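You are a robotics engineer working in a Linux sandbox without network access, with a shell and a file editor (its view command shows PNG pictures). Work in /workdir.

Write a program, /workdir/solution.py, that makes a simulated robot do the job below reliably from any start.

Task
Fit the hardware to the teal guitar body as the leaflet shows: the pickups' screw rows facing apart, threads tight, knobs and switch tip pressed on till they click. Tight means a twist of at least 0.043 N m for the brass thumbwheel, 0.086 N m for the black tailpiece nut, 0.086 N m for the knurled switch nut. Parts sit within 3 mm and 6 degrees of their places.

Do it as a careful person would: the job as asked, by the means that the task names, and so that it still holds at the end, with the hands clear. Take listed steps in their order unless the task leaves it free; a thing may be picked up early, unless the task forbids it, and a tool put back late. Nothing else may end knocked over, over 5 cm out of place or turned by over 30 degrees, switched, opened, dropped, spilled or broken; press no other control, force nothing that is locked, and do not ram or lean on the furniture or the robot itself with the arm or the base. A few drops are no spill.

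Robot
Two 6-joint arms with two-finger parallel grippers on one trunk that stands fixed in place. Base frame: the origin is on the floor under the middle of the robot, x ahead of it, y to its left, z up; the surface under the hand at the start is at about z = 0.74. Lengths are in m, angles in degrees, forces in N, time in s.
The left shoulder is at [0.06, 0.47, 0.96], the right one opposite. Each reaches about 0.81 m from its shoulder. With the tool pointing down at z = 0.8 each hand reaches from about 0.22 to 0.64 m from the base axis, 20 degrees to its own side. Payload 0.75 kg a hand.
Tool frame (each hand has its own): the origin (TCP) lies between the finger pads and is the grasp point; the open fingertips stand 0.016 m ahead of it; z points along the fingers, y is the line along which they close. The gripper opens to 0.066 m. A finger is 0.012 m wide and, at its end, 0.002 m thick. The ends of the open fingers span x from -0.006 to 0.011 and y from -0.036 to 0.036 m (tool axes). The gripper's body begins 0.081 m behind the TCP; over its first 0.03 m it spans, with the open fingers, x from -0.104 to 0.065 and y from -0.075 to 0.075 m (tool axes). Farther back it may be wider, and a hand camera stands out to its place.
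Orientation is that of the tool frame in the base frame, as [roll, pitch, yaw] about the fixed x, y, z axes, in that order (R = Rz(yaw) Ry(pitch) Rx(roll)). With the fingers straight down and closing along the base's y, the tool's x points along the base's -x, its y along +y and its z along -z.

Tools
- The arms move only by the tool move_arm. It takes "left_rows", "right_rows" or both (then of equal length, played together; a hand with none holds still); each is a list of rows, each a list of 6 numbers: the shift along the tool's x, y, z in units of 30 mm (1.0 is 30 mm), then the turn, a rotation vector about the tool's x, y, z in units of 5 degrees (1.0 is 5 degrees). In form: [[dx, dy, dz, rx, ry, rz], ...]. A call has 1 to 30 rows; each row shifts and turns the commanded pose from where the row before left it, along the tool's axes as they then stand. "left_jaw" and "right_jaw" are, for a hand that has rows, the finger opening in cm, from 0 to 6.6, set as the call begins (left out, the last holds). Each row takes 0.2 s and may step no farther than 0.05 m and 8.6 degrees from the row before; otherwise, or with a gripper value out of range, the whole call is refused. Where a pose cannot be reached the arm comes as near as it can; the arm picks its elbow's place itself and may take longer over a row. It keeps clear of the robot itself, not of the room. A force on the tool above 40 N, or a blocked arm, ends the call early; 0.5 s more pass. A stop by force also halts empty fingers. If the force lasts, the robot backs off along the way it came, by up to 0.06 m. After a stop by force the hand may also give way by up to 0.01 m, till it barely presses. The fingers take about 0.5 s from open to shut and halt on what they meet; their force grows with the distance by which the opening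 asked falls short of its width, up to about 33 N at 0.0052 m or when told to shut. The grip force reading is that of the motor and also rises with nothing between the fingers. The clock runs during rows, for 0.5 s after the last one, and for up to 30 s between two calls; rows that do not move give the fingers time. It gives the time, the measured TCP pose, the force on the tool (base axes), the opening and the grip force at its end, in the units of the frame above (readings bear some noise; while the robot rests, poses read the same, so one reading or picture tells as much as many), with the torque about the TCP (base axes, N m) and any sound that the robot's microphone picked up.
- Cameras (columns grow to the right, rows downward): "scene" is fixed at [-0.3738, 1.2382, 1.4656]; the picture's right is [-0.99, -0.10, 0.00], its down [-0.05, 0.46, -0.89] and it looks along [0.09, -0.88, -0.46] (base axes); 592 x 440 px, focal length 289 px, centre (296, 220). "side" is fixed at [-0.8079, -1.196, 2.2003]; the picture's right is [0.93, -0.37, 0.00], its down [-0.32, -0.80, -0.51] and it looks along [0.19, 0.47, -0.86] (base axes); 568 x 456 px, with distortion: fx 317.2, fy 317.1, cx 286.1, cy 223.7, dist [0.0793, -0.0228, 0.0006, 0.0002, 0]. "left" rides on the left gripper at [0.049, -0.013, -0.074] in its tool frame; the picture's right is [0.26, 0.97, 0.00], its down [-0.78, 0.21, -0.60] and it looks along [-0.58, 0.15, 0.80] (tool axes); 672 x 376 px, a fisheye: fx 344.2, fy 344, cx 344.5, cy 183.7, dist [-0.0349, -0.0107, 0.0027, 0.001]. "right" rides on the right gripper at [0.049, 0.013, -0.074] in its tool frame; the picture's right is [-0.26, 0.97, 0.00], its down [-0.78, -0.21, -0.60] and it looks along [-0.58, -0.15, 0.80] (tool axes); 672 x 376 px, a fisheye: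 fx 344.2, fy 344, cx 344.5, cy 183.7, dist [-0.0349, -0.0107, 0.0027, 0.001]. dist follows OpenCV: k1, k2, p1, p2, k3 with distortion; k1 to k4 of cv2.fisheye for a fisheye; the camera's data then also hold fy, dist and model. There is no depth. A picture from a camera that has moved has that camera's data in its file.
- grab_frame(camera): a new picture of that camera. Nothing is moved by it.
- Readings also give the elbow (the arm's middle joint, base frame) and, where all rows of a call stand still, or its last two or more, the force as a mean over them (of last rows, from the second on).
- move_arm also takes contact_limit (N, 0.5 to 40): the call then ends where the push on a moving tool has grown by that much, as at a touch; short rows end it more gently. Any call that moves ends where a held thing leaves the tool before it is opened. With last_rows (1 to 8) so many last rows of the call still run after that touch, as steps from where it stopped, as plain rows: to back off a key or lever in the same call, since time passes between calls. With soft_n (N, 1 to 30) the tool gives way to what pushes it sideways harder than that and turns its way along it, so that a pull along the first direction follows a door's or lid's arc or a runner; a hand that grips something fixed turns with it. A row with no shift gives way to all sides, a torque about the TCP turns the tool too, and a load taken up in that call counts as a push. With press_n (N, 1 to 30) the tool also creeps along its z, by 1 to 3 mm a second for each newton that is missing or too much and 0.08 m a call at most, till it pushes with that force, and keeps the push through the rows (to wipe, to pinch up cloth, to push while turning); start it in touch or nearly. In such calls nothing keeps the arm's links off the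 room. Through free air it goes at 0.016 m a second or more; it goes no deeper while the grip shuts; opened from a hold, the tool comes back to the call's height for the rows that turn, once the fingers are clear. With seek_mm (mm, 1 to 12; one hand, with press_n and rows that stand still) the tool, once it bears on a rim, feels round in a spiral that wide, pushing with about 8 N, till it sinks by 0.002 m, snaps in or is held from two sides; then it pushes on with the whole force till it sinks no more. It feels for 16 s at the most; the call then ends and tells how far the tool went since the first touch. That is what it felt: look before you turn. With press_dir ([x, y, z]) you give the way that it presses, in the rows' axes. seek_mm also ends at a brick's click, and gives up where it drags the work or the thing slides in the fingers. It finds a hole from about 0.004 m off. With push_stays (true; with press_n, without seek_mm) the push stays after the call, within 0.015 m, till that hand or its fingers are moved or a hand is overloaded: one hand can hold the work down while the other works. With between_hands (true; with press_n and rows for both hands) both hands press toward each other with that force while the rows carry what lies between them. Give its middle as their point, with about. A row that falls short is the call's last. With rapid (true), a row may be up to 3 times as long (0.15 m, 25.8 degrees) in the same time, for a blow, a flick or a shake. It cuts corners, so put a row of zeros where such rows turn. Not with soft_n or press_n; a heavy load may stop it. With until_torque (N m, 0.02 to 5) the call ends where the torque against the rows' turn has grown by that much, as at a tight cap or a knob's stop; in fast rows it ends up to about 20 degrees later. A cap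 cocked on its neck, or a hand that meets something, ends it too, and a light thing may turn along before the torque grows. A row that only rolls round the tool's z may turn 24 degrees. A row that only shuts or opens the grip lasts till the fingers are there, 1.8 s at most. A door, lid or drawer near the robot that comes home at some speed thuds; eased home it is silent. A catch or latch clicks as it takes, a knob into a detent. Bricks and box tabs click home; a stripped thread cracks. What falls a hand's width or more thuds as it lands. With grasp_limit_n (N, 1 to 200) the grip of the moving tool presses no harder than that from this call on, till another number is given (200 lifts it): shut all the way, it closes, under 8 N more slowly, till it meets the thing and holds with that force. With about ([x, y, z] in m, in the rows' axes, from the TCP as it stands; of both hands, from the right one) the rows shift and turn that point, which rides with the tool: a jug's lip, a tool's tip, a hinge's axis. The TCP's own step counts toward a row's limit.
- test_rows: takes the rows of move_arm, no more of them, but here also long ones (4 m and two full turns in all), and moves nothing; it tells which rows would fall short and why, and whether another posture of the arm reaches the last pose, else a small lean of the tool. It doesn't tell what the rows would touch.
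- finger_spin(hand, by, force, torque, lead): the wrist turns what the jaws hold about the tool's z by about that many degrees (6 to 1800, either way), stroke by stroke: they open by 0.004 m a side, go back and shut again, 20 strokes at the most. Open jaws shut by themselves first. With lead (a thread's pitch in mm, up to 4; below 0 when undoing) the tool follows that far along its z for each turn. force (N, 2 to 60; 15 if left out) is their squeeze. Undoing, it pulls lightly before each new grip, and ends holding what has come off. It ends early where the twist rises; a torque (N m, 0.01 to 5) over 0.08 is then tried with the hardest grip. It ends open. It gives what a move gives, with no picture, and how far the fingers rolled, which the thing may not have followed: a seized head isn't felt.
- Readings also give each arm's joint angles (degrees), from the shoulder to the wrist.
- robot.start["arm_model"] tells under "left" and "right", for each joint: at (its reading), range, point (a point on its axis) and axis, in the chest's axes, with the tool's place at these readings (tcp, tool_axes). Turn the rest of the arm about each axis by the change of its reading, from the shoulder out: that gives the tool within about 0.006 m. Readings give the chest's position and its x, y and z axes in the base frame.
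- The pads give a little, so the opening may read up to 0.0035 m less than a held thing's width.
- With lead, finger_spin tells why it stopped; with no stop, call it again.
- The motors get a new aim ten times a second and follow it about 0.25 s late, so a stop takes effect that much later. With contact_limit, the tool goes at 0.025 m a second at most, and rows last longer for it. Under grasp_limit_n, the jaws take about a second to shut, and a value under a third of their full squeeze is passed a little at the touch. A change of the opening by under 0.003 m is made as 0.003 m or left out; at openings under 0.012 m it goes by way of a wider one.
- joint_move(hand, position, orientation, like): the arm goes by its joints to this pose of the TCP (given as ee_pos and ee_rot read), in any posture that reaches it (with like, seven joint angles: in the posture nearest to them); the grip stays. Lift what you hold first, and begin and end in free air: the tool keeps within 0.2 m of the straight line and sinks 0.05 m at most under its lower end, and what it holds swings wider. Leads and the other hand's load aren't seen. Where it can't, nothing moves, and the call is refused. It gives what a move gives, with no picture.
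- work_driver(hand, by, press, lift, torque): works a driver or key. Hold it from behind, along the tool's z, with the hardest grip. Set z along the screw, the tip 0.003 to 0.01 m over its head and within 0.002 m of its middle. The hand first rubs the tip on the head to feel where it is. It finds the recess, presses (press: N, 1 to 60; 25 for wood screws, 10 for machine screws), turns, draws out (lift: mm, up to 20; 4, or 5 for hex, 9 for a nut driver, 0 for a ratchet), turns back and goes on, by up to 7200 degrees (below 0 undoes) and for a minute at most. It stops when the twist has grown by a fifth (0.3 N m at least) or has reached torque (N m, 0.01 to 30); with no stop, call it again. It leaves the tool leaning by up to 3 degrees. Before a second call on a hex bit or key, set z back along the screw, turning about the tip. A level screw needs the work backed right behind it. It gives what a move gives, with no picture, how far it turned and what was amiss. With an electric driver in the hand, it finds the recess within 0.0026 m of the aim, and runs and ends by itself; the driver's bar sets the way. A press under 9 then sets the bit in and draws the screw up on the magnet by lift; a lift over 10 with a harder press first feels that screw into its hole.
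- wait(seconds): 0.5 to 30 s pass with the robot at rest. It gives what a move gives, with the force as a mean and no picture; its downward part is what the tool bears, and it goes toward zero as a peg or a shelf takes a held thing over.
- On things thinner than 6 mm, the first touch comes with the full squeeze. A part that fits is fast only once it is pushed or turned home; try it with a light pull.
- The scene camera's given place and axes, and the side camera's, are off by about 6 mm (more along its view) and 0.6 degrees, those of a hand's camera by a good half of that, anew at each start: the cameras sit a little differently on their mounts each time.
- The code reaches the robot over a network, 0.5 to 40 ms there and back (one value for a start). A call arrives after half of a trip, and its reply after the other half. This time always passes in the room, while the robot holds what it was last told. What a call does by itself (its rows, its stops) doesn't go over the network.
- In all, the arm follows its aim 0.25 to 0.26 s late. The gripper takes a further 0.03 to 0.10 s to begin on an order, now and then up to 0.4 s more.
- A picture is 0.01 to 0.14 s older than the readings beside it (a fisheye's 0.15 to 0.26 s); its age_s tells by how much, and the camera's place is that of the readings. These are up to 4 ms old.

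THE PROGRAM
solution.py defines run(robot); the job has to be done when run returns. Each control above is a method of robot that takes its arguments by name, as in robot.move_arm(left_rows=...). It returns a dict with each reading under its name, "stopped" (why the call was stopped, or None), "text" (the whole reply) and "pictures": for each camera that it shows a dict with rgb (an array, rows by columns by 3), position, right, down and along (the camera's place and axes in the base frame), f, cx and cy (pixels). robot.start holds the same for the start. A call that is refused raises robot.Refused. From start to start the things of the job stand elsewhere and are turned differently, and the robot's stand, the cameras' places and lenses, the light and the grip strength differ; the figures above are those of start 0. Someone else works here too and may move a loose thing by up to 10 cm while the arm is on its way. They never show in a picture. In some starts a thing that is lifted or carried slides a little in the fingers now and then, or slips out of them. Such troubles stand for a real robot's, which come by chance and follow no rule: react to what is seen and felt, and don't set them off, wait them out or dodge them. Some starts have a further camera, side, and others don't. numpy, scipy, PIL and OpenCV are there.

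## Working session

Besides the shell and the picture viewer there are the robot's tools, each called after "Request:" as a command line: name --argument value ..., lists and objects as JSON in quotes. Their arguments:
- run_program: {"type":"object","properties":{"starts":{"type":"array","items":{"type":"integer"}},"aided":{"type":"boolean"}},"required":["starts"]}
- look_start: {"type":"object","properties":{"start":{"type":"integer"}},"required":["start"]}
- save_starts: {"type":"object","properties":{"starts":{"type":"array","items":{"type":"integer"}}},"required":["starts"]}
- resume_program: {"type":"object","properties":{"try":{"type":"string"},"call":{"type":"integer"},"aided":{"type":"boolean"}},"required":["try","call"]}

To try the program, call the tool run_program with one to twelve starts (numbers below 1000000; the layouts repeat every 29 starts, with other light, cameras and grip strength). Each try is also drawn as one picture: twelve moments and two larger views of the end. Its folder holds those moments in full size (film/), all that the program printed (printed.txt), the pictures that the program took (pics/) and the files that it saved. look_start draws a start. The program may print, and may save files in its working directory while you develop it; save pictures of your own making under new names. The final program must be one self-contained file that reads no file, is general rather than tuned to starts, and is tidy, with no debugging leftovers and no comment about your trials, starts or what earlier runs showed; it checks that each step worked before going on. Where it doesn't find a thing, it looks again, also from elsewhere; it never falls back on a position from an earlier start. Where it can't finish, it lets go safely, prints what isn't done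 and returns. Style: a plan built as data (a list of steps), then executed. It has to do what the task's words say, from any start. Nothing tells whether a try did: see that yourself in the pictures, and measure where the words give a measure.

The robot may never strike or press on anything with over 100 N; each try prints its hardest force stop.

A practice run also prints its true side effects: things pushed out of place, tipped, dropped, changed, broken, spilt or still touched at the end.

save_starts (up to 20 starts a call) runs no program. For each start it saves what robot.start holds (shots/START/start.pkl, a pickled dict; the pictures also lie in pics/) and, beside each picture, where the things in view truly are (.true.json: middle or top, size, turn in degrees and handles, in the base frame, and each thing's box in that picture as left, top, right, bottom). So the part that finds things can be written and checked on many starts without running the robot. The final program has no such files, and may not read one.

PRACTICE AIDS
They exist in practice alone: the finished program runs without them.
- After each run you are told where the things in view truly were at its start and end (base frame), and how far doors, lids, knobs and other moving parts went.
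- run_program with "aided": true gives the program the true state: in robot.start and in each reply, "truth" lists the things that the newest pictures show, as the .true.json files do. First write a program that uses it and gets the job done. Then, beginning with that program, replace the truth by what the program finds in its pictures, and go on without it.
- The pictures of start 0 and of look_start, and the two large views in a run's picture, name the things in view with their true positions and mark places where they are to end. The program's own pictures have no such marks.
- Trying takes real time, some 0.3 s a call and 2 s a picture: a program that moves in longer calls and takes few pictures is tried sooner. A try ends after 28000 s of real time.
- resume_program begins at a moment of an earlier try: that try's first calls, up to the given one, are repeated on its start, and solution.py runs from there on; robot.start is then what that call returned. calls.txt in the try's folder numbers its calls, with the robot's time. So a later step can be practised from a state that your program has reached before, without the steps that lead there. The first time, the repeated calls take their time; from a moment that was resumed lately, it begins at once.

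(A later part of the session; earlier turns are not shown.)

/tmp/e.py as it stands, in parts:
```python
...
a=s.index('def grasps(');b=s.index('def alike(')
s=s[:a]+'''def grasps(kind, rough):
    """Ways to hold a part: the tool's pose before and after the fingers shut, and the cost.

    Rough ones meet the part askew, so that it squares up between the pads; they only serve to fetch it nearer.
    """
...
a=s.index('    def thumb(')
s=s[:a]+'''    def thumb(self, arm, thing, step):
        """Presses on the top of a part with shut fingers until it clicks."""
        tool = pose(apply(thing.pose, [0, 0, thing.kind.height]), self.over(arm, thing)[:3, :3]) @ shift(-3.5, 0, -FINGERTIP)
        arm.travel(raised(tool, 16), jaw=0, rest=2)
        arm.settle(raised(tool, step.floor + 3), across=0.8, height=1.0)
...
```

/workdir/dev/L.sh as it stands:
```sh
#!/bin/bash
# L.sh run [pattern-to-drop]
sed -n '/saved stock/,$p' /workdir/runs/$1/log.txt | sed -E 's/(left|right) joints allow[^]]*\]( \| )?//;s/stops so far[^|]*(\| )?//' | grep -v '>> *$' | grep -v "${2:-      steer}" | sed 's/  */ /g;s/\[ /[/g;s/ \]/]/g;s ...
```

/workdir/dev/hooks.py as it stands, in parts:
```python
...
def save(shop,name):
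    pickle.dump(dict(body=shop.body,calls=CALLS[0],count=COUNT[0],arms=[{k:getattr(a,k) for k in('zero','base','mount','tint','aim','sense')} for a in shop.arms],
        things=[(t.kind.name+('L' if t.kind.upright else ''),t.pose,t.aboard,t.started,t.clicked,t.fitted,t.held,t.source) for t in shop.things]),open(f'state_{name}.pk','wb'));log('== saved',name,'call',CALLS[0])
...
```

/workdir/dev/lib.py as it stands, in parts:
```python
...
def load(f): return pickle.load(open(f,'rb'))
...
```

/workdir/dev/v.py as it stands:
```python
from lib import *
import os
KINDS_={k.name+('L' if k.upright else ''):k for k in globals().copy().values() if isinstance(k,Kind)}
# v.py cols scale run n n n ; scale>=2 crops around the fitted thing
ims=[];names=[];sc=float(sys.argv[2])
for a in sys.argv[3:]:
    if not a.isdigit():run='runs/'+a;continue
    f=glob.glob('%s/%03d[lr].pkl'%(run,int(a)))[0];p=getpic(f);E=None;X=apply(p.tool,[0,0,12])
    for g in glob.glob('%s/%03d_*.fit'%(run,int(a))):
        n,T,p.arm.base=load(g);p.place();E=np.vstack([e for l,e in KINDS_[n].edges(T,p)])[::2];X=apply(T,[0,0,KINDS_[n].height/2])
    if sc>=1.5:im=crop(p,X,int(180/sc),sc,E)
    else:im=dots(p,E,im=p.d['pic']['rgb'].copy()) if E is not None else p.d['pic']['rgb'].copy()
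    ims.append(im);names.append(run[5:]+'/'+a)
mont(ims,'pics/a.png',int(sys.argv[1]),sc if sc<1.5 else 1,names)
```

Request:
run_program --starts '[0,2,3,14,18,7]' --aided true

```text
start 0: the program ran to its end; ended at 448 s after 214 calls; force stops 0; side effects: none; picture: runs/023_start0/film.png
truly, at the start (base frame, m): teal guitar body middle [0.447, 0.027, 0.776], turned -90.0 degrees; covered pickup middle [0.292, 0.309, 0.752], turned 105.0 degrees; cream pickup ring middle [0.463, 0.3, 0.744], turned -97.0 degrees; covered pickup middle [0.344, 0.398, 0.752], turned 30.0 degrees; cream pickup ring middle [0.47, 0.389, 0.744], turned -80.0 degrees; six-saddle bridge middle [0.551, 0.368, 0.747], turned -11.0 degrees; chrome tailpiece middle [0.614, 0.359, 0.747], turned 169.0 degrees; cream control panel middle [0.326, -0.385, 0.756], turned 45.0 degrees; output jack middle [0.644, -0.309, 0.753], turned -110.0 degrees; round switch plate middle [0.46, -0.433, 0.741], turned -93.0 degrees; black pickguard middle [0.573, -0.277, 0.749], turned -90.0 degrees; black tailpiece nut middle [0.424, -0.337, 0.747], turned -110.0 degrees; brass thumbwheel middle [0.509, -0.347, 0.744], turned -87.0 degrees; black tailpiece nut middle [0.687, -0.363, 0.747], turned 33.0 degrees; chrome dome knob middle [0.41, -0.264, 0.75], turned 108.0 degrees; chrome dome knob middle [0.624, -0.443, 0.75], turned -29.0 degrees
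truly, at the end (base frame, m): teal guitar body middle [0.446, 0.029, 0.776], turned -89.0 degrees; covered pickup middle [0.292, 0.309, 0.752], turned 105.0 degrees; cream pickup ring middle [0.463, 0.3, 0.744], turned -97.0 degrees; covered pickup middle [0.344, 0.398, 0.752], turned 30.0 degrees; cream pickup ring middle [0.47, 0.389, 0.744], turned -80.0 degrees; six-saddle bridge middle [0.551, 0.368, 0.747], turned -11.0 degrees; chrome tailpiece middle [0.614, 0.359, 0.747], turned 169.0 degrees; cream control panel middle [0.326, -0.385, 0.756], turned 45.0 degrees; round switch plate middle [0.46, -0.433, 0.741], turned -93.0 degrees; black pickguard middle [0.573, -0.277, 0.749], turned -90.0 degrees; brass thumbwheel middle [0.569, -0.448, 0.744], turned -114.0 degrees; brass thumbwheel middle [0.483, 0.09, 0.793], turned -19.0 degrees; black tailpiece nut middle [0.486, 0.14, 0.803], turned 94.0 degrees; chrome dome knob middle [0.41, -0.264, 0.75], turned 108.0 degrees; chrome dome knob middle [0.624, -0.443, 0.75], turned -29.0 degrees; chrome dome knob middle [0.33, -0.274, 0.75], turned 9.0 degrees

start 2: the program ran to its end; ended at 366 s after 242 calls; force stops 0; side effects: none; picture: runs/023_start2/film.png
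truly, at the start (base frame, m): teal guitar body middle [0.447, -0.023, 0.776], turned -90.0 degrees; covered pickup middle [0.657, 0.276, 0.752], turned 117.0 degrees; cream pickup ring middle [0.439, 0.255, 0.744], turned 99.0 degrees; covered pickup middle [0.314, 0.349, 0.752], turned 121.0 degrees; cream pickup ring middle [0.447, 0.353, 0.744], turned -83.0 degrees; six-saddle bridge middle [0.321, 0.258, 0.747], turned 134.0 degrees; chrome tailpiece middle [0.555, 0.336, 0.747], turned 20.0 degrees; cream control panel middle [0.297, -0.361, 0.756], turned -92.0 degrees; output jack middle [0.315, -0.529, 0.753], turned -80.0 degrees; round switch plate middle [0.47, -0.479, 0.741], turned -94.0 degrees; black pickguard middle [0.573, -0.327, 0.749], turned -90.0 degrees; brass thumbwheel middle [0.688, -0.323, 0.744], turned -32.0 degrees; black tailpiece nut middle [0.634, -0.286, 0.747], turned 96.0 degrees; brass thumbwheel middle [0.502, -0.526, 0.744], turned 8.0 degrees; black tailpiece nut middle [0.635, -0.353, 0.747], turned -107.0 degrees; chrome dome knob middle [0.703, -0.45, 0.75], turned -42.0 degrees
truly, at the end (base frame, m): teal guitar body middle [0.447, -0.023, 0.776], turned -90.0 degrees; covered pickup middle [0.657, 0.276, 0.752], turned 117.0 degrees; cream pickup ring middle [0.439, 0.255, 0.744], turned 99.0 degrees; covered pickup middle [0.314, 0.349, 0.752], turned 121.0 degrees; cream pickup ring middle [0.447, 0.353, 0.744], turned -83.0 degrees; six-saddle bridge middle [0.321, 0.258, 0.747], turned 134.0 degrees; chrome tailpiece middle [0.555, 0.336, 0.747], turned 20.0 degrees; cream control panel middle [0.342, 0.064, 0.787], turned 98.0 degrees; output jack middle [0.315, -0.529, 0.753], turned -80.0 degrees; round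 switch plate middle [0.47, -0.479, 0.741], turned -94.0 degrees; black pickguard middle [0.573, -0.327, 0.749], turned -90.0 degrees; brass thumbwheel middle [0.688, -0.323, 0.744], turned -32.0 degrees; black tailpiece nut middle [0.634, -0.286, 0.747], turned 96.0 degrees; brass thumbwheel middle [0.502, -0.526, 0.744], turned 8.0 degrees; black tailpiece nut middle [0.635, -0.353, 0.747], turned -107.0 degrees; chrome dome knob middle [0.515, -0.379, 0.75], turned -31.0 degrees
knob 2: the knob is not where it was
knob 2: the knob is not where it was

start 3: the program ran to its end; ended at 573 s after 340 calls; force stops 0; side effects: none; picture: runs/023_start3/film.png
truly, at the start (base frame, m): teal guitar body middle [0.447, 0.027, 0.776], turned -90.0 degrees; covered pickup middle [0.386, 0.292, 0.752], turned 0.0 degrees; cream pickup ring middle [0.701, 0.335, 0.744], turned -156.0 degrees; covered pickup middle [0.321, 0.406, 0.752], turned 45.0 degrees; cream pickup ring middle [0.446, 0.409, 0.744], turned -107.0 degrees; six-saddle bridge middle [0.585, 0.395, 0.747], turned 35.0 degrees; chrome tailpiece middle [0.491, 0.304, 0.747], turned 174.0 degrees; cream control panel middle [0.295, -0.289, 0.756], turned -99.0 degrees; output jack middle [0.469, -0.342, 0.753], turned -80.0 degrees; round switch plate middle [0.527, -0.369, 0.741], turned -82.0 degrees; black pickguard middle [0.597, -0.283, 0.749], turned -93.0 degrees; brass thumbwheel middle [0.319, -0.466, 0.744], turned -82.0 degrees; black tailpiece nut middle [0.364, -0.225, 0.747], turned -160.0 degrees; brass thumbwheel middle [0.682, -0.246, 0.744], turned 68.0 degrees; black tailpiece nut middle [0.309, -0.399, 0.747], turned -165.0 degrees; chrome dome knob middle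 [0.729, -0.319, 0.75], turned -93.0 degrees
truly, at the end (base frame, m): teal guitar body middle [0.446, 0.026, 0.776], turned -90.0 degrees; covered pickup middle [0.386, 0.292, 0.752], turned 0.0 degrees; cream pickup ring middle [0.701, 0.335, 0.744], turned -156.0 degrees; covered pickup middle [0.321, 0.406, 0.752], turned 45.0 degrees; cream pickup ring middle [0.446, 0.409, 0.744], turned -107.0 degrees; six-saddle bridge middle [0.585, 0.395, 0.747], turned 35.0 degrees; chrome tailpiece middle [0.491, 0.304, 0.747], turned 174.0 degrees; cream control panel middle [0.295, -0.289, 0.756], turned -99.0 degrees; output jack middle [0.469, -0.342, 0.753], turned -80.0 degrees; round switch plate middle [0.54, -0.121, 0.788], turned 84.0 degrees; black pickguard middle [0.597, -0.283, 0.749], turned -93.0 degrees; brass thumbwheel middle [0.319, -0.466, 0.744], turned -82.0 degrees; black tailpiece nut middle [0.364, -0.225, 0.747], turned -160.0 degrees; black tailpiece nut middle [0.309, -0.399, 0.747], turned -165.0 degrees; chrome dome knob middle [0.729, -0.319, 0.75], turned -93.0 degrees; chrome dome knob middle [0.381, -0.374, 0.75], turned 72.0 degrees
switch nut: the switch nut does not sit in its place

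start 14: the program ran to its end; ended at 266 s after 156 calls; force stops 0; side effects: none; picture: runs/023_start14/film.png
truly, at the start (base frame, m): teal guitar body middle [0.426, 0.048, 0.776], turned -98.0 degrees; covered pickup middle [0.342, 0.411, 0.752], turned -99.0 degrees; cream pickup ring middle [0.427, 0.315, 0.744], turned -89.0 degrees; covered pickup middle [0.755, 0.324, 0.752], turned -25.0 degrees; cream pickup ring middle [0.504, 0.403, 0.744], turned -108.0 degrees; six-saddle bridge middle [0.313, 0.332, 0.747], turned -60.0 degrees; chrome tailpiece middle [0.623, 0.387, 0.747], turned 125.0 degrees; cream control panel middle [0.338, -0.318, 0.756], turned -90.0 degrees; output jack middle [0.284, -0.447, 0.753], turned 121.0 degrees; round switch plate middle [0.685, -0.345, 0.741], turned -57.0 degrees; black pickguard middle [0.573, -0.276, 0.749], turned -90.0 degrees; brass thumbwheel middle [0.263, -0.25, 0.744], turned -95.0 degrees; black tailpiece nut middle [0.485, -0.387, 0.747], turned 21.0 degrees; brass thumbwheel middle [0.392, -0.359, 0.744], turned 171.0 degrees; black tailpiece nut middle [0.333, -0.504, 0.747], turned 154.0 degrees; chrome dome knob middle [0.424, -0.458, 0.75], turned -42.0 degrees
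truly, at the end (base frame, m): teal guitar body middle [0.426, 0.048, 0.776], turned -98.0 degrees; covered pickup middle [0.415, -0.038, 0.787], turned -97.0 degrees; cream pickup ring middle [0.415, -0.038, 0.791], turned 83.0 degrees; covered pickup middle [0.755, 0.324, 0.752], turned -25.0 degrees; cream pickup ring middle [0.504, 0.403, 0.744], turned -108.0 degrees; six-saddle bridge middle [0.313, 0.332, 0.747], turned -60.0 degrees; chrome tailpiece middle [0.623, 0.387, 0.747], turned 125.0 degrees; cream control panel middle [0.338, -0.318, 0.756], turned -90.0 degrees; output jack middle [0.284, -0.447, 0.753], turned 121.0 degrees; round switch plate middle [0.685, -0.345, 0.741], turned -57.0 degrees; black pickguard middle [0.573, -0.276, 0.749], turned -90.0 degrees; brass thumbwheel middle [0.263, -0.25, 0.744], turned -95.0 degrees; black tailpiece nut middle [0.485, -0.387, 0.747], turned 21.0 degrees; brass thumbwheel middle [0.392, -0.359, 0.744], turned 171.0 degrees; black tailpiece nut middle [0.333, -0.504, 0.747], turned 154.0 degrees; chrome dome knob middle [0.424, -0.458, 0.75], turned -42.0 degrees
pickup ring 2: the pickup ring has moved

start 18: the program ran to its end; ended at 360 s after 250 calls; force stops 0; side effects: none; picture: runs/023_start18/film.png
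truly, at the start (base frame, m): teal guitar body middle [0.453, 0.029, 0.776], turned -90.0 degrees; covered pickup middle [0.292, 0.314, 0.752], turned 23.0 degrees; cream pickup ring middle [0.376, 0.316, 0.744], turned 161.0 degrees; covered pickup middle [0.289, 0.415, 0.752], turned -23.0 degrees; cream pickup ring middle [0.383, 0.419, 0.744], turned -6.0 degrees; six-saddle bridge middle [0.715, 0.265, 0.747], turned -91.0 degrees; chrome tailpiece middle [0.523, 0.362, 0.747], turned 167.0 degrees; cream control panel middle [0.318, -0.312, 0.756], turned -108.0 degrees; output jack middle [0.483, -0.307, 0.753], turned 88.0 degrees; round switch plate middle [0.581, -0.396, 0.748], turned -97.0 degrees; black pickguard middle [0.582, -0.269, 0.749], turned -89.0 degrees; brass thumbwheel middle [0.38, -0.441, 0.744], turned -83.0 degrees; black tailpiece nut middle [0.439, -0.478, 0.747], turned 109.0 degrees; black tailpiece nut middle [0.67, -0.491, 0.747], turned -54.0 degrees; chrome dome knob middle [0.421, -0.294, 0.75], turned 93.0 degrees; chrome dome knob middle [0.674, -0.439, 0.75], turned -21.0 degrees
truly, at the end (base frame, m): teal guitar body middle [0.453, 0.029, 0.776], turned -90.0 degrees; covered pickup middle [0.292, 0.314, 0.752], turned 23.0 degrees; cream pickup ring middle [0.376, 0.316, 0.744], turned 161.0 degrees; covered pickup middle [0.289, 0.415, 0.752], turned -23.0 degrees; cream pickup ring middle [0.383, 0.419, 0.744], turned -6.0 degrees; six-saddle bridge middle [0.715, 0.265, 0.747], turned -91.0 degrees; chrome tailpiece middle [0.523, 0.362, 0.747], turned 167.0 degrees; cream control panel middle [0.318, -0.312, 0.756], turned -108.0 degrees; output jack middle [0.425, 0.199, 0.784], turned 145.0 degrees; round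 switch plate middle [0.593, -0.399, 0.756], turned -165.0 degrees; black pickguard middle [0.582, -0.269, 0.749], turned -89.0 degrees; brass thumbwheel middle [0.38, -0.441, 0.744], turned -83.0 degrees; black tailpiece nut middle [0.439, -0.478, 0.747], turned 109.0 degrees; black tailpiece nut middle [0.67, -0.491, 0.747], turned -54.0 degrees; chrome dome knob middle [0.421, -0.294, 0.75], turned 93.0 degrees; chrome dome knob middle [0.674, -0.439, 0.75], turned -21.0 degrees
switch plate: the switch plate is not in the fingers

start 7: the program ran to its end; ended at 585 s after 384 calls; force stops 0; side effects: none; picture: runs/023_start7/film.png
truly, at the start (base frame, m): teal guitar body middle [0.497, 0.077, 0.776], turned -90.0 degrees; covered pickup middle [0.355, 0.355, 0.752], turned -10.0 degrees; cream pickup ring middle [0.525, 0.345, 0.744], turned 173.0 degrees; covered pickup middle [0.326, 0.449, 0.752], turned 151.0 degrees; cream pickup ring middle [0.512, 0.445, 0.744], turned 64.0 degrees; six-saddle bridge middle [0.631, 0.403, 0.747], turned 47.0 degrees; chrome tailpiece middle [0.722, 0.437, 0.747], turned 15.0 degrees; cream control panel middle [0.344, -0.259, 0.756], turned -94.0 degrees; output jack middle [0.4, -0.406, 0.753], turned 98.0 degrees; round switch plate middle [0.525, -0.327, 0.741], turned -95.0 degrees; black pickguard middle [0.62, -0.22, 0.749], turned -89.0 degrees; brass thumbwheel middle [0.717, -0.311, 0.744], turned -175.0 degrees; black tailpiece nut middle [0.756, -0.361, 0.747], turned -43.0 degrees; brass thumbwheel middle [0.536, -0.28, 0.744], turned 91.0 degrees; black tailpiece nut middle [0.548, -0.411, 0.747], turned 85.0 degrees; chrome dome knob middle [0.579, -0.322, 0.75], turned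 -176.0 degrees
truly, at the end (base frame, m): teal guitar body middle [0.498, 0.076, 0.776], turned -90.0 degrees; covered pickup middle [0.355, 0.355, 0.752], turned -10.0 degrees; cream pickup ring middle [0.525, 0.345, 0.744], turned 173.0 degrees; covered pickup middle [0.326, 0.449, 0.752], turned 151.0 degrees; cream pickup ring middle [0.512, 0.445, 0.744], turned 64.0 degrees; six-saddle bridge middle [0.631, 0.403, 0.747], turned 47.0 degrees; chrome tailpiece middle [0.722, 0.437, 0.747], turned 15.0 degrees; cream control panel middle [0.344, -0.259, 0.756], turned -94.0 degrees; output jack middle [0.4, -0.406, 0.753], turned 98.0 degrees; black pickguard middle [0.62, -0.22, 0.749], turned -89.0 degrees; brass thumbwheel middle [0.717, -0.311, 0.744], turned -175.0 degrees; black tailpiece nut middle [0.756, -0.361, 0.747], turned -43.0 degrees; black tailpiece nut middle [0.548, -0.411, 0.747], turned 85.0 degrees; chrome dome knob middle [0.579, -0.322, 0.75], turned -176.0 degrees; chrome dome knob middle [0.477, -0.422, 0.75], turned 106.0 degrees; amber switch tip middle [0.603, -0.389, 0.746], turned 40.0 degrees
switch plate: the right arm was stopped on its way: stopped in row 16 (right hand): the held thing left the tool; the commanded pose is now the measured one
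switch nut: the switch nut is not in the fingers
```

```bash
cd /workdir; dev/L.sh 023_start0 '      steer\|  body \[' | grep -v '>> stopped' | awk '/ stroke /{n++; if($3!="T" && n%6)next}1' | cut -c1-120; dev/L.sh 023_start2 '      steer\|  body \[\| at \[\| shut \[' | cut -c1-125
```

```text
== saved stock call 73
STEP 4 thumbwheel 1 t0
 leg right relay cost 4.0 lean 0 t100 #73 gap 66.0 ff 0 F [10. 3. -1.] 
 inspect p36 thumbwheel [1.7 0.5 -0.7 -0. 0. -0.] 62/62
 at [-0.63 0.17 -0.34 0.13 0.24 -0.13] t142 #78 gap 37.0 ff 0 F [-12. -2. 4.] 
 around p37 thumbwheel [0.1 1.4 -0.5 0. 0. -0.] 82/89
 shut [-1.26 0.87 -0.04 -0.05 -0.34 -0.15] t144 #80 gap 19.2 ff 33 F [-6. -2. 3.] 
 in hand p38 thumbwheel [0.3 -0. 0. -0. 0. -0.] 54/60
 put [-0.25 -1.47 -0.14 0.01 -0. -0.02] t150 #83 gap 19.2 ff 33 F [4. 8. 7.] 
 leg left last cost 0.9 lean 7 t136 #85 gap 66.0 ff 0 F [10. -2. -1.] 
 inspect p39 thumbwheel [1.3 -0.8 -1.2 0. 0. 0.] 45/64
 at [0.17 0.23 0.12 0.03 0.1 0.39] t164 #90 gap 37.0 ff 0 F [-9. 14. 3.] 
 around p40 thumbwheel [-0.7 1.4 -2.8 -0.2 -0. 0.] 51/93
 shut [-1.2 1.5 0.51 0.08 -0.59 0.28] t166 #93 gap 18.4 ff 33 F [-2. 4. 2.] 
 in hand p41 thumbwheel [5.4 0.2 -3.3 -0.7 3.2 0.] 63/72
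 over [-0.03 -0.13 21.57 0.06 -0.4 0.09] t175 #101 gap 18.4 ff 34 F [15. -14. -2.] 
 in [0.05 -0.11 15.72 0.77 -0.38 0.05] t176 #102 gap 18.4 ff 33 F [12. -11. -0.] 
 down [-0.04 -0.21 5.99 0.87 -0.36 0.09] t178 #104 gap 18.4 ff 33 F [-21. 19. 2.] 
 strokes 156 -156 lean 0
 stroke 1869 [0.45 0.26 -0.12] -0.04 t257 #131 gap 18.4 ff 33 F [-8. 7. 1.] 
 stroke 2162 T [-0.85 0.75 -1.83] 0.07 t276 #137 gap 18.4 ff 33 F [11. -9. 3.] 
 stroke 2180 T [-0.29 -3.04 1.86] 0.12 t285 #141 gap 18.4 ff 33 F [12. -12. 3.] 
 stroke 2199 T [-0.28 -2.36 0.88] 0.08 t291 #145 gap 18.4 ff 33 F [-14. 13. -1.] 
 released p42 thumbwheel [-0.3 -0.7 -0.6 0.6 -0.2 0.] 49/62
 truth [([-61.0, 38.0, 6.0], [2, 10], -19.0, 0)]
== saved 4 call 149
STEP 8 tailpiece nut 1 t0
 leg right relay cost 5.3 lean 21 t157 #149 gap 27.2 ff 0 F [11. 2. -1.] 
 inspect p43 tailpiece nut [-3. -1.1 -1.1 -0. 0. -0.] 47/50
 at [0.01 -0.9 0.06 0.16 -0.05 0.11] t308 #154 gap 34.0 ff 0 F [-24. -3. 4.] 
 around p44 tailpiece nut [0. 1.4 -1.3 0. -0. 0.] 57/75
 shut [-0.51 -0.99 0.37 0.14 0.16 0.06] t310 #157 gap 16.4 ff 33 F [-22. -4. 4.] 
 in hand p45 tailpiece nut [0.6 -0.3 0. -0. -0. 0.] 46/50
 put [0.61 -0.26 0.16 -0.12 0.07 -0.43] t319 #161 gap 16.4 ff 33 F [4. 5. 4.] 
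 leg left last cost 0.0 lean 0 t301 #163 gap 66.0 ff 0 F [11. -2. -1.] 
 inspect p46 tailpiece nut [0.4 -1.1 -0.2 -0. -0. 0.] 45/51
 at [0.12 0.41 0.05 -0.01 -1.03 0.31] t332 #168 gap 34.0 ff 0 F [2. -4. 5.] 
 around p47 tailpiece nut [-0.3 -0.8 -0.8 0. -0. -0.] 62/83
 shut [-0.13 0.43 0.84 0.19 -0.91 0.31] t334 #170 gap 16.8 ff 33 F [-3. 2. 6.] 
 in hand p48 tailpiece nut [-0.9 0.1 0.2 -0. 0. 0.] 42/49
 over [0.04 0.08 10.92 0.52 -0.13 -0.01] t339 #174 gap 16.8 ff 34 F [14. -12. -1.] 
 in [0.1 0.37 5.75 1.12 -0.21 0.03] t340 #175 gap 16.8 ff 33 F [16. -13. 2.] 
 down [0.1 0.37 5.75 1.12 -0.21 0.03] t340 #175 gap 16.8 ff 33 F [16. -13. 2.] 
 strokes 156 -156 lean 0
 stroke 934 [-0.34 0.46 -1.92] -0.02 t375 #187 gap 15.6 ff 33 F [-5. 3. -0.] 
 stroke 2148 T [0.2 1.46 0.5] 0.03 t426 #201 gap 16.4 ff 33 F [-4. 4. -0.] 
 stroke 2157 T [-0.35 -1.94 1.31] 0.1 t434 #205 gap 16.4 ff 32 F [0. -0. -1.] 
 stroke 2166 T [-0.75 -0.48 -0.75] 0.09 t439 #209 gap 16.4 ff 32 F [-7. 5. -0.] 
 released p49 tailpiece nut [-0. -0.5 -0.2 -0.1 -0.1 0.] 34/48
 truth [([-110.0, 42.0, 16.0], [9, 22], 94.0, 0)]
== saved 8 call 213
END fails [] t448
== saved stock call 73
STEP 11 control panel t0
 leg right last cost 1.9 lean 14 t100 #73 gap 66.0 ff 0 F [9. 3. -2.] 
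 inspect p36 control panel [-0.4 1.1 -0.5 0.1 -0.1 -0.] 136/149
 around p37 control panel [0.1 0.2 -1.2 0.2 -0.2 0.] 178/181
 in hand p38 control panel [-1.5 -0.2 -0.2 0.3 -0. 0.1] 133/169
 over [0.07 0.2 18.12 0.66 -0.23 0.06] t161 #89 gap 32.8 ff 26 F [-11. -19. 0.] 
 in [-0.47 -0.41 12.3 0.87 -0.41 0.1] t162 #90 gap 32.8 ff 26 F [-13. -21. 1.] 
 down [-0.19 -0.16 4.06 0.38 -0.01 -0.1] t164 #92 gap 32.8 ff 26 F [2. 4. 7.] 
 released p39 control panel [-0.6 -0.4 -0.7 -0.2 0.8 0.1] 166/167
 truth [([-87.0, -105.0, 0.0], [-16, 16], 98.0, 0)]
== saved 11 call 97
STEP 12 knob 1 t0
 leg right relay cost 3.2 lean 7 t173 #97 gap 65.8 ff 0 F [-5. -10. 1.] 
 inspect p40 knob [1.3 -2.5 -0.2 -0. -0. 0.] 39/56
 around p41 knob [-0.2 -0. -0.1 0.1 0.1 0.] 62/92
 in hand p42 knob [-1.2 -0.1 0.2 0.1 0. -0.] 47/53
 put [0.09 1.28 1.17 -0.17 0.21 -0.29] t197 #112 gap 17.7 ff 26 F [7. 11. 8.] 
 leg left last cost 0.0 lean 0 t135 #114 gap 66.0 ff 0 F [11. -3. -1.] 
 inspect p43 knob [0.5 -0.7 0.4 0. 0. 0.] 41/54
 around p44 knob [-0.3 -1.4 0.2 0.1 -0. -0.] 62/87
 in hand p45 knob [-0. 0.1 -0.1 -0.1 0. 0.] 43/51
 over [-0.19 -0.19 11.97 -0.51 0.13 0.06] t221 #130 gap 17.9 ff 26 F [-9. 13. 1.] 
 in [0.48 0.08 6.56 -0.81 0.02 0.05] t222 #131 gap 17.9 ff 26 F [-7. 10. 2.] 
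 down [-0.36 0.17 2.36 -0.11 -0.01 -0.01] t223 #132 gap 17.9 ff 26 F [2. -4. 4.] 
 press 9 [-137.84 -111.86 25.99] t225 #134 gap 18.2 ff 26 F [5. -7. 18.] 
 press 12 [-139.66 -113.07 19.4] t226 #135 gap 18.2 ff 26 F [2. -3. 17.] 
 press 14 [-139.75 -113.07 18.9] t228 #136 gap 17.9 ff 26 F [-0. -1. 26.] 
 press 16 [-139.74 -113.26 18.61] t229 #137 gap 17.9 ff 26 F [-6. 7. 25.] 
 press 18 [-139.74 -113.26 18.61] t230 #138 gap 17.9 ff 26 F [3. -3. 31.] 
 #147 >> heard: snap
 press 9 [-136.7 -110.17 40.72] t241 #147 gap 0.0 ff 20 F [-0. 0. 20.] 
 released p46 knob [-0.6 1.2 2.6 0. -0.1 0.] 18/49
 released p47 knob [-0.2 0.4 1.4 0.6 0.2 0.] 55/111
 truth [([-142.0, -113.0, 15.0], [5, 24], 84.0, 0)]
== saved 12 call 153
STEP 13 knob 2 t0
 leg right last cost 3.3 lean 14 t204 #153 gap 25.7 ff 0 F [9. 1. -2.] 
 inspect p48 knob [4.8 1.2 0.1 -0. 0. -0.] 24/56
TROUBLE the knob is not where it was t254 #156 gap 65.8 ff 0 F [2. 1. 6.] 
 spot knob 0.42 0.42 0.17 0.15 0.08 0.07
 spot knob 0.40 0.32 0.25 0.20 0.18B 0.16B
 spot knob 0.48 0.28 0.13B 0.12B 0.09B 0.08
 leg right last cost 5.4 lean 21 t295 #205 gap 65.8 ff 0 F [10. 2. -1.] 
 inspect p71 knob [-1.9 -0.3 -0.2 0. 0. 0.] 23/59
TROUBLE the knob is not where it was t320 #208 gap 65.8 ff 0 F [3. -0. 4.] 
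 spot knob 0.54 0.08 0.08 0.06
 leg right last cost 5.2 lean 21 t325 #212 gap 65.8 ff 0 F [-27. -1. -2.] 
 inspect p73 knob [-0.3 0.4 -0.4 0. -0. -0.] 30/59
 around p74 knob [0.3 -0.3 -0.7 0. -0. -0.] 67/94
 in hand p75 knob [-0. 0.4 1.5 -0. -0.1 0.] 42/64
 over [0.08 -0.21 12. -0.46 0.1 -0.29] t350 #229 gap 17.9 ff 26 F [-8. -13. -0.] 
 in [-0.46 0.29 6.13 -0.46 0.18 -0.39] t352 #231 gap 17.9 ff 26 F [4. 9. 2.] 
 down [-0.48 0.32 4.57 0.04 0.18 -0.34] t353 #233 gap 17.9 ff 26 F [4. 9. 10.] 
 press 9 [-102.08 -108.38 35.01] t356 #235 gap 17.9 ff 26 F [-2. -6. 13.] 
 #236 >> heard: snap
 press 12 [-101.11 -109. 32.79] t357 #236 gap 17.9 ff 26 F [4. 11. 17.] 
 released p76 knob [0.2 0.5 0.3 0.1 -0.1 -0.] 38/54
 truth [([-105.0, -108.0, 15.0], [5, 24], 20.0, 0), ([-143.0, -113.0, 15.0], [5, 24], 84.0, 0)]
== saved 13 call 241
END fails [] t366
```

```bash
cd /workdir; python3 dev/v.py 5 3 023_start2 40 43 46 47 48 71 73 74 75 023_start0 40; python3 -c "
from PIL import Image
i=Image.open('/workdir/pics/a.png');i.resize((i.width*3//4,i.height*3//4),Image.LANCZOS).save('/workdir/pics/a.png')"; for s in 3 14 18 7; do echo; dev/L.sh 023_start$s '      steer\|  body \[' | grep -v '>> stopped.*torque' | awk '/ stroke /{n++; if($3!="T" && n%8)next}1' | cut -c1-130; done
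```

```text
== saved stock call 74
STEP 17 switch plate t0
 leg right last cost 0.8 lean 7 t98 #74 gap 65.9 ff 0 F [10. 2. 0.] 
 inspect p36 switch plate [-0.2 0.4 0.8 0. -0.1 0.] 103/103
 at [-0.14 -0.23 -0.33 -0.09 0.03 -0.45] t140 #81 gap 49.9 ff 0 F [-14. -3. 4.] 
 around p37 switch plate [0.1 0. 0.3 0.2 0. 0.] 91/103
 shut [-2.35 1.16 0.1 -0.14 -0.48 -0.06] t143 #84 gap 32.6 ff 33 F [-1. 1. 8.] 
 in hand p38 switch plate [0.7 -0. -0.4 -0. 0.2 -0.] 72/87
 over [0.14 0.05 12.42 -0.93 0.2 0.27] t151 #90 gap 32.6 ff 32 F [-8. -8. 0.] 
 in [-0.11 0.75 8.32 -0.93 0.21 0.27] t153 #92 gap 32.6 ff 32 F [10. 7. 4.] 
 down [0.69 -1.72 0.31 -0.93 0.11 0.46] t154 #93 gap 30.4 ff 33 F [6. 5. 7.] 
 released p39 switch plate [0.3 -0.3 0.8 1. -0. 0.] 88/103
 truth [([147.0, 95.0, 1.0], [0, 2], -76.0, 0)]
== saved 17 call 98
STEP 18 switch nut t0
 leg right last cost 5.0 lean 14 t160 #98 gap 65.9 ff 0 F [22. 16. -2.] 
 inspect p40 switch nut [-1.6 -1.4 0.9 0. -0.1 -0.] 72/78
 at [-0.33 -0.85 -0.37 0.32 0.6 -0.15] t168 #104 gap 34.9 ff 0 F [0. -0. -2.] 
 around p41 switch nut [-0.1 0.1 0.1 0. 0. -0.] 66/78
 shut [0.87 -0.46 -0.68 0.37 0.83 -0.16] t170 #106 gap 16.6 ff 34 F [13. 3. 0.] 
 in hand p42 switch nut [-0.8 0.1 -0.4 0.1 0. -0.] 41/57
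 over [-0.28 -0.08 10.62 -0.71 -0.16 0.14] t177 #111 gap 16.6 ff 33 F [-13. -8. -1.] 
 in [-0.05 -0.05 7.68 -0.21 -0.15 0.14] t179 #113 gap 16.6 ff 33 F [-3. 0. 7.] 
 #115 >> the right tool went since the first touch: [-0.0003, -0.0005, -0.0013]
 seek [0.01 -0.37 6.32 0.68 0.65 0.06] t197 #116 gap 16.6 ff 33 F [13. 16. 6.] 
 down [0.01 -0.37 6.32 0.68 0.65 0.06] t197 #116 gap 16.6 ff 33 F [13. 16. 6.] 
 strokes -156 156 lean 2
 stroke 441 T [-1.32 -1.52 -1.03] -0.02 t226 #128 gap 16.6 ff 33 F [-5. -3. -1.] 
 stroke 1450 T [0.48 -3.91 -0.74] -0.03 t277 #142 gap 16.6 ff 33 F [-10. -7. -2.] 
 stroke 2073 [0.68 1.98 -0.99] -0.01 t314 #152 gap 16.6 ff 33 F [20. 16. 7.] 
 stroke 2268 T [-3.11 -0.82 -0.83] -0.04 t331 #155 gap 16.6 ff 33 F [1. 2. 1.] 
 stroke 2296 T [-0.52 -1.13 -0.94] -0.08 t343 #163 gap 16.6 ff 33 F [-12. -9. 0.] 
 stroke 2298 T [-1.21 -1.32 -0.94] -0.02 t349 #168 gap 17.6 ff 33 F [-11. -8. -1.] 
 released p44 switch nut [-1.6 -0.3 5.9 0. -0.1 0.] 10/78
 released p45 switch nut [-0.8 -0.4 6.8 -0. 0. 0.] 20/156
TROUBLE the switch nut does not sit in its place t358 #174 gap 65.6 ff 0 F [-24. -17. -2.] 
 relocated p47 switch nut [-1.5 1. 4.7 -3.3 -5.3 0.1] 27/156
 spot switch nut 0.23 0.09B 0.06B 0.05B 0.03B 0.02B
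 spot switch nut 0.23 0.09B 0.06B 0.05B 0.03B 0.02B
 spot switch nut 0.24 0.22 0.11 0.08B 0.05 0.04B
 spot switch nut 0.10B 0.10 0.05B
 spot switch nut 0.27B 0.11 0.10B 0.06B 0.06B 0.06
 spot switch nut 0.13B 0.12B 0.11B 0.09B 0.08B 0.07
FAILED 18 a switch nut is nowhere to be seen
 truth []
== saved 18 call 301
STEP 19 switch tip t506
 leg right last cost 12.4 lean 42 t489 #301 gap 65.6 ff 0 F [10. 2. -1.] 
 inspect p105 switch tip [0.3 4.9 1. 0. -0. -0.3] 30/32
 at [0.2 0.68 0.19 -0.09 -0.09 0.46] t522 #308 gap 27.5 ff 0 F [7. -5. -11.] 
 around p106 switch tip [-2. 0.1 -0.4 -0.1 -0. 2.7] 36/49
 shut [0.13 0.39 0.02 1.36 0.14 2.79] t524 #310 gap 10.6 ff 33 F [5. -4. -5.] 
 in hand p107 switch tip [1.8 -0.4 0.5 -0.6 14.1 -0.2] 21/24
 put [0.11 -3.64 -0.47 -0.07 0. 0.17] t538 #315 gap 10.6 ff 33 F [3. 2. -6.] 
 leg right last cost 1.4 lean 7 t541 #317 gap 18.6 ff 0 F [8. 10. -9.] 
 inspect p108 switch tip [-0.4 3.8 0.2 0. -0. -0.] 34/34
 at [0.56 -0.39 -0.41 0.06 -1.14 -0.22] t550 #321 gap 27.8 ff 0 F [2. 4. 5.] 
 around p109 switch tip [-0.3 -1.5 -0.2 -0.1 -0. 0.] 55/55
 shut [-0.74 -0.17 0.24 0.31 -1.25 -0.3] t552 #323 gap 10.2 ff 33 F [2. -0. 8.] 
 in hand p110 switch tip [-1.4 -0. -0.7 -0. 0.2 0.] 21/26
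 over [-0.06 0.32 9.34 0.1 -0.18 0.43] t558 #328 gap 10.2 ff 33 F [6. 4. 5.] 
 in [0.2 0.44 4.61 0.4 -0.27 0.42] t560 #330 gap 10.2 ff 33 F [-0. 0. 7.] 
 down [0.2 0.44 4.61 0.4 -0.27 0.42] t561 #331 gap 10.2 ff 33 F [-4. -4. 7.] 
 press 9 [149.61 95.54 41.7] t563 #333 gap 10.2 ff 34 F [7. 4. 15.] 
 #334 >> heard: snap
 press 12 [149.9 94.95 36.6] t564 #334 gap 10.2 ff 33 F [10. 7. 19.] 
 released p111 switch tip [0.1 -0.3 -0.9 -0.4 -0.1 0.] 31/31
 truth [([147.0, 94.0, 23.0], [14, 32], -121.0, 0)]
== saved 19 call 339
END fails [18] t573

== saved stock call 73
STEP 1 neck pickup t0
 leg left relay cost 4.3 lean 0 t114 #73 gap 66.0 ff 0 F [-9. 3. 2.] 
 inspect p36 pickup [0.8 -1.4 1.5 -0.4 -0.1 -0.1] 144/192
 at [-0.76 0.14 0.25 0.26 -0.66 -0.14] t142 #79 gap 54.1 ff 0 F [-11. 1. 3.] 
 around p37 pickup [-0.1 1.5 0.3 -0.4 -0.3 0.1] 132/192
 shut [-0.03 -0.08 -0.05 0.05 -1.01 0.07] t144 #81 gap 37.2 ff 33 F [-7. -0. 3.] 
 in hand p38 pickup [2.7 -0.2 0.8 0.1 1.5 -0.] 110/173
 put [0.82 -1.32 1.67 -0.13 -0.17 0.34] t156 #88 gap 37.2 ff 33 F [8. -14. 9.] 
 leg right last cost 0.8 lean 7 t101 #90 gap 66.0 ff 0 F [10. 2. -2.] 
 inspect p39 pickup [-0.3 0.7 0.4 -0.2 -0.1 0.6] 141/192
 at [-1.65 -0.4 -2.88 0.07 0.28 -0.11] t174 #98 gap 54.1 ff 0 F [-9. -19. -0.] 
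 around p40 pickup [-1. -2.9 2.4 -0.7 -0.3 -0.8] 130/192
 shut [2.51 0.72 2.04 -0.86 1.03 -0.95] t178 #102 gap 37.2 ff 33 F [0. -1. -0.] 
 in hand p41 pickup [-0.7 -0. -1.5 0.2 0.1 1.5] 146/173
 over [0.22 0.09 13.89 -0.13 -0.71 -0.18] t187 #108 gap 37.2 ff 33 F [12. 17. 0.] 
 in [-0.06 -1.24 8.11 -0.03 -0.21 -0.09] t188 #109 gap 37.2 ff 33 F [4. 8. 2.] 
 down [-1.34 -0.26 3.18 -0.14 -0.31 -0.3] t190 #111 gap 37.2 ff 33 F [-17. -18. 9.] 
 released p42 pickup [-0.9 -2.3 3.3 -2.3 -0.9 -0.] 165/192
 released p43 pickup [0.3 0.5 -0. -0.1 -2.3 0.2] 245/375
 truth [([85.0, 2.0, 0.0], [-12, 12], -97.0, 0)]
== saved 1 call 118
STEP 3 pickup ring 2 t0
 leg left last cost 2.7 lean 14 t164 #118 gap 45.2 ff 0 F [12. -2. -1.] 
 inspect p44 pickup ring [0.5 -0. -1.3 0.1 -0. -0.2] 207/207
 at [1.05 0.1 -0.18 0.23 -0.39 0.23] t214 #125 gap 66.0 ff 0 F [-13. 4. 2.] 
 around p45 pickup ring [0. 0. 0. 0. 0. 0.] 0/179
TROUBLE the pickup ring has moved t214 #126 gap 66.0 ff 0 F [-13. 4. 2.] 
 spot pickup ring 0.78 0.09 0.06 0.06 0.05 0.05B
 leg left last cost 2.6 lean 14 t220 #130 gap 66.0 ff 0 F [16. -6. -1.] 
 inspect p47 pickup ring [0.4 -0.2 -1.3 0.1 -0. 0.1] 210/210
 at [0.17 0.44 0.58 0.11 -0.4 0.25] t227 #135 gap 66.0 ff 0 F [-20. 6. 3.] 
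 around p48 pickup ring [0.1 -0.1 0.5 0. -0. -0.1] 177/177
 shut [-0.01 0.35 0.54 0.22 -0.39 0.11] t228 #137 gap 48.3 ff 33 F [-9. 2. 2.] 
 in hand p49 pickup ring [0.5 -0. -0.4 -0. 0.2 -0.2] 132/158
 over [-0.1 0.21 14.75 0.14 0.06 0.14] t247 #146 gap 48.3 ff 33 F [-13. 20. -2.] 
 in [-0.22 0.03 9. -0.17 0.35 0.13] t249 #148 gap 48.3 ff 33 F [-14. 23. 1.] 
 down [-0.35 0.28 0.47 0.04 0.07 0.09] t250 #149 gap 48.3 ff 33 F [-13. 22. 3.] 
 released p50 pickup ring [-1.2 0.1 0.5 0.4 -0.2 0.] 75/106
 truth [([87.0, 1.0, 4.0], [0, 8], 83.0, 0)]
== saved 3 call 154
END fails [] t266

== saved stock call 73
STEP 17 switch plate t0
 leg right last cost 1.4 lean 11 t101 #73 gap 66.1 ff 0 F [11. 2. -2.] 
 inspect p36 switch plate [0.1 0.1 0.6 -0. -0. -0.] 96/103
 at [-0.16 -0.04 -0.01 0.07 -0.21 -0.17] t143 #78 gap 50.0 ff 0 F [8. 0. 2.] 
 around p37 switch plate [-0.5 -0.3 -0.3 0.2 -0.1 -0.] 75/103
 shut [-0.8 -7.26 -0.94 0.55 -0.29 0.29] t146 #81 gap 1.4 ff 24 F [19. -2. 5.] 
TROUBLE the switch plate is not in the fingers t146 #81 gap 1.4 ff 24 F [19. -2. 5.] 
 spot switch plate 0.14
 spot switch plate 0.14 0.04
 spot switch plate 0.36 0.18 0.18 0.17 0.14B 0.05B
 spot switch plate 0.07B 0.06 0.06 0.05B 0.04B 0.04
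 spot switch plate 0.09 0.09B 0.07B 0.07B 0.06B 0.06
 spot switch plate 0.17B 0.16B 0.11B 0.09B 0.07B 0.07
FAILED 17 a switch plate is nowhere to be seen
 truth []
== saved 17 call 206
STEP 10 output jack t297
 leg right relay cost 3.1 lean 0 t278 #206 gap 66.1 ff 0 F [10. 2. -2.] 
 inspect p95 output jack [0.6 0.7 -0.6 -0. -0. -0.] 77/114
 at [1.03 0.5 0.92 -0.37 -0.23 -0.25] t310 #214 gap 45.8 ff 0 F [6. 2. 1.] 
 around p96 output jack [-0.7 0.1 0.6 0.2 -0.1 -0.] 77/114
 shut [1.2 0.02 1.08 -0.16 -0.05 0.14] t312 #216 gap 28.3 ff 24 F [4. 0. 2.] 
 in hand p97 output jack [-0.4 -0. -0.3 0.2 -0.3 0.] 64/95
 put [0.05 1.11 1.38 -0.22 -0.05 -0.38] t321 #222 gap 28.3 ff 24 F [4. 6. 8.] 
 leg left last cost 0.0 lean 0 t301 #224 gap 66.1 ff 0 F [11. -3. -2.] 
 inspect p98 output jack [0.8 -0.6 -0.1 -0. -0.1 0.] 71/114
 at [-0.07 0.66 -0.25 0. -1.04 -0.69] t335 #229 gap 45.8 ff 0 F [2. -4. 4.] 
 around p99 output jack [-0.3 -2.2 0.2 0.3 0.1 0.] 68/114
 shut [-1.26 -0.24 -1.38 -0.02 -0.11 -0.66] t339 #233 gap 28.7 ff 24 F [-7. 12. 0.] 
 in hand p100 output jack [-0.2 0. -0.8 -0. -0.2 -0.] 61/95
 over [0.25 -1.51 15.07 0.33 -0.23 -0.03] t350 #242 gap 28.7 ff 24 F [7. -4. 1.] 
 in [-0.13 0.24 10. 0.63 -0.13 0.01] t351 #243 gap 28.7 ff 23 F [-4. 3. 5.] 
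 down [-0.33 0.02 3.65 0.33 -0.19 0.03] t352 #244 gap 28.7 ff 24 F [-8. 7. 3.] 
 released p101 output jack [-0. 1.2 -3. 0.5 0.2 -0.] 77/114
 truth [([-170.0, -28.0, -3.0], [-16, 10], 145.0, 0)]
== saved 10 call 249
END fails [17] t360

== saved stock call 74
STEP 17 switch plate t0
 leg right last cost 6.0 lean 28 t99 #74 gap 66.0 ff 0 F [11. 2. -2.] 
 inspect p36 switch plate [1.4 0.1 -0.4 -0. 0. 0.] 103/103
 at [0.33 -0.25 -0.87 -0.33 0.44 0.51] t143 #82 gap 50.0 ff 0 F [-6. -3. 5.] 
 around p37 switch plate [0.3 0.2 -0. -0.1 0. 0.] 102/103
 shut [-0.31 1.4 -1.13 0.08 0.38 -0.02] t146 #85 gap 30.3 ff 33 F [-5. -2. 11.] 
 #86 >> heard: thud | stopped in row 16 (right hand): the held thing left the tool
TROUBLE the right arm was stopped on its way: stopped in row 16 (right hand): the held thing left the tool
 spot switch plate 0.04 0.01
 spot switch plate 0.04 0.01
 spot switch plate 0.21 0.17 0.12 0.07B 0.07B 0.06
 spot switch plate 0.06B 0.05B 0.05B 0.04B 0.04B 0.03
 spot switch plate 0.11B 0.10B 0.10B 0.08 0.07B 0.07B
 spot switch plate 0.16B 0.10B 0.07B 0.07B 0.07 0.07
FAILED 17 a switch plate is nowhere to be seen
 truth []
== saved 17 call 211
STEP 18 switch nut t301
 leg right last cost 17.6 lean 28 t282 #211 gap 66.0 ff 0 F [11. 2. -2.] 
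 inspect p95 switch nut [-0.3 1.2 0.4 0.1 -0.1 -0.] 71/78
 at [-0.44 -0.33 0.03 0.04 -0.17 0.3] t314 #216 gap 34.7 ff 0 F [-9. -2. 7.] 
 around p96 switch nut [0.2 0.6 -0.8 -0. 0.1 -0.] 72/78
 shut [-1.05 -0.15 -0.19 0.23 -0.36 0.26] t316 #218 gap 17.3 ff 33 F [-7. -2. 6.] 
 in hand p97 switch nut [0.5 0.1 -0.3 0. -0. -0.] 45/59
 over [-0.12 0.17 10.81 -0.05 0.18 0.09] t326 #224 gap 17.3 ff 33 F [-20. -14. 2.] 
 in [0.32 -0.01 6.5 -0.35 0.11 0.04] t327 #225 gap 17.7 ff 33 F [-24. -16. 3.] 
 down [0.26 0.05 6.39 -0.36 0.11 0.14] t328 #226 gap 17.7 ff 33 F [-24. -18. 5.] 
 strokes -18 21 lean 22
 stroke 303 [0.92 -0.87 2.98] 0.12 t371 #256 gap 17.0 ff 33 F [-2. -3. 4.] 
 stroke 605 [1.67 -0.82 -1.11] 0.15 t409 #282 gap 17.0 ff 33 F [17. 12. 1.] 
 stroke 907 [0.13 -1.46 0.17] 0.12 t441 #302 gap 17.0 ff 33 F [6. 3. 4.] 
 stroke 1207 [1.61 -0.78 -0.33] 0.15 t475 #322 gap 17.0 ff 34 F [-8. -8. 2.] 
 stroke 1510 [0.83 -1.27 0.48] 0.12 t505 #340 gap 16.7 ff 33 F [-5. -6. 3.] 
 stroke 1813 [1.81 -1.07 5.49] 0.17 t545 #358 gap 6.1 ff 33 F [10. 6. 6.] 
TROUBLE the switch nut is not in the fingers t545 #358 gap 6.1 ff 33 F [10. 6. 6.] 
 relocated p99 switch nut [-0.1 0.5 -0.1 3.3 1.7 0.] 106/156
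 strokes -18 21 lean 22
 stroke 102 T [1.01 0.34 -0.8] -0.17 t568 #373 gap 17.7 ff 33 F [-17. -12. -3.] 
 stroke 113 T [0.67 0.98 -1.08] 0.04 t573 #376 gap 17.0 ff 33 F [3. 3. 1.] 
 stroke 122 T [0.3 -0.02 -0.98] 0.0 t578 #379 gap 16.7 ff 33 F [11. 9. 4.] 
 released p100 switch nut [-0.2 -1. 0.9 1.1 0.1 -0.] 54/78
 truth [([146.0, 95.0, 5.0], [2, 9], 162.0, 0)]
== saved 18 call 383
END fails [17] t585
```

View /workdir/pics/a.png

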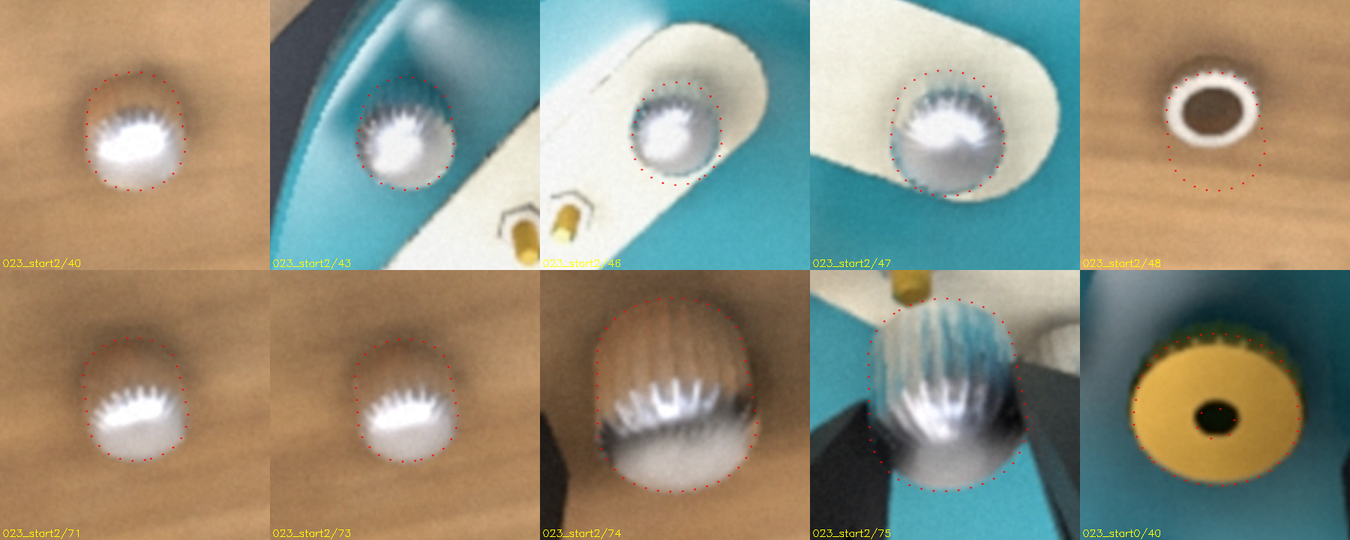

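```bash
cd /workdir; python3 dev/v.py 5 2 023_start3 44 45 46 47 111 023_start18 36 37 38 023_start7 37 100; python3 -c "
from PIL import Image
i=Image.open('/workdir/pics/a.png');i.resize((i.width*3//4,i.height*3//4),Image.LANCZOS).save('/workdir/pics/a.png')
import pickle,glob
for s in (7,18):
  seen=set()
  for f in sorted(glob.glob('/workdir/runs/023_start%d/*.pkl'%s)):
    for t in pickle.load(open(f,'rb'))['truth'] or []:
      k=str((t['centre'],t['tilt'],t['yaw']))
      if 'plate' in t['name'] and k not in seen:seen.add(k);print(s,f[-8:],k)
"
```

```text
7 001l.pkl ([0.525, -0.327, 0.741], 0, -95.0)
7 038r.pkl ([0.615, -0.249, 0.752], 180, 52.0)
18 001l.pkl ([0.581, -0.396, 0.748], 26, -97.0)
18 038r.pkl ([0.593, -0.399, 0.756], 85, -165.0)
```

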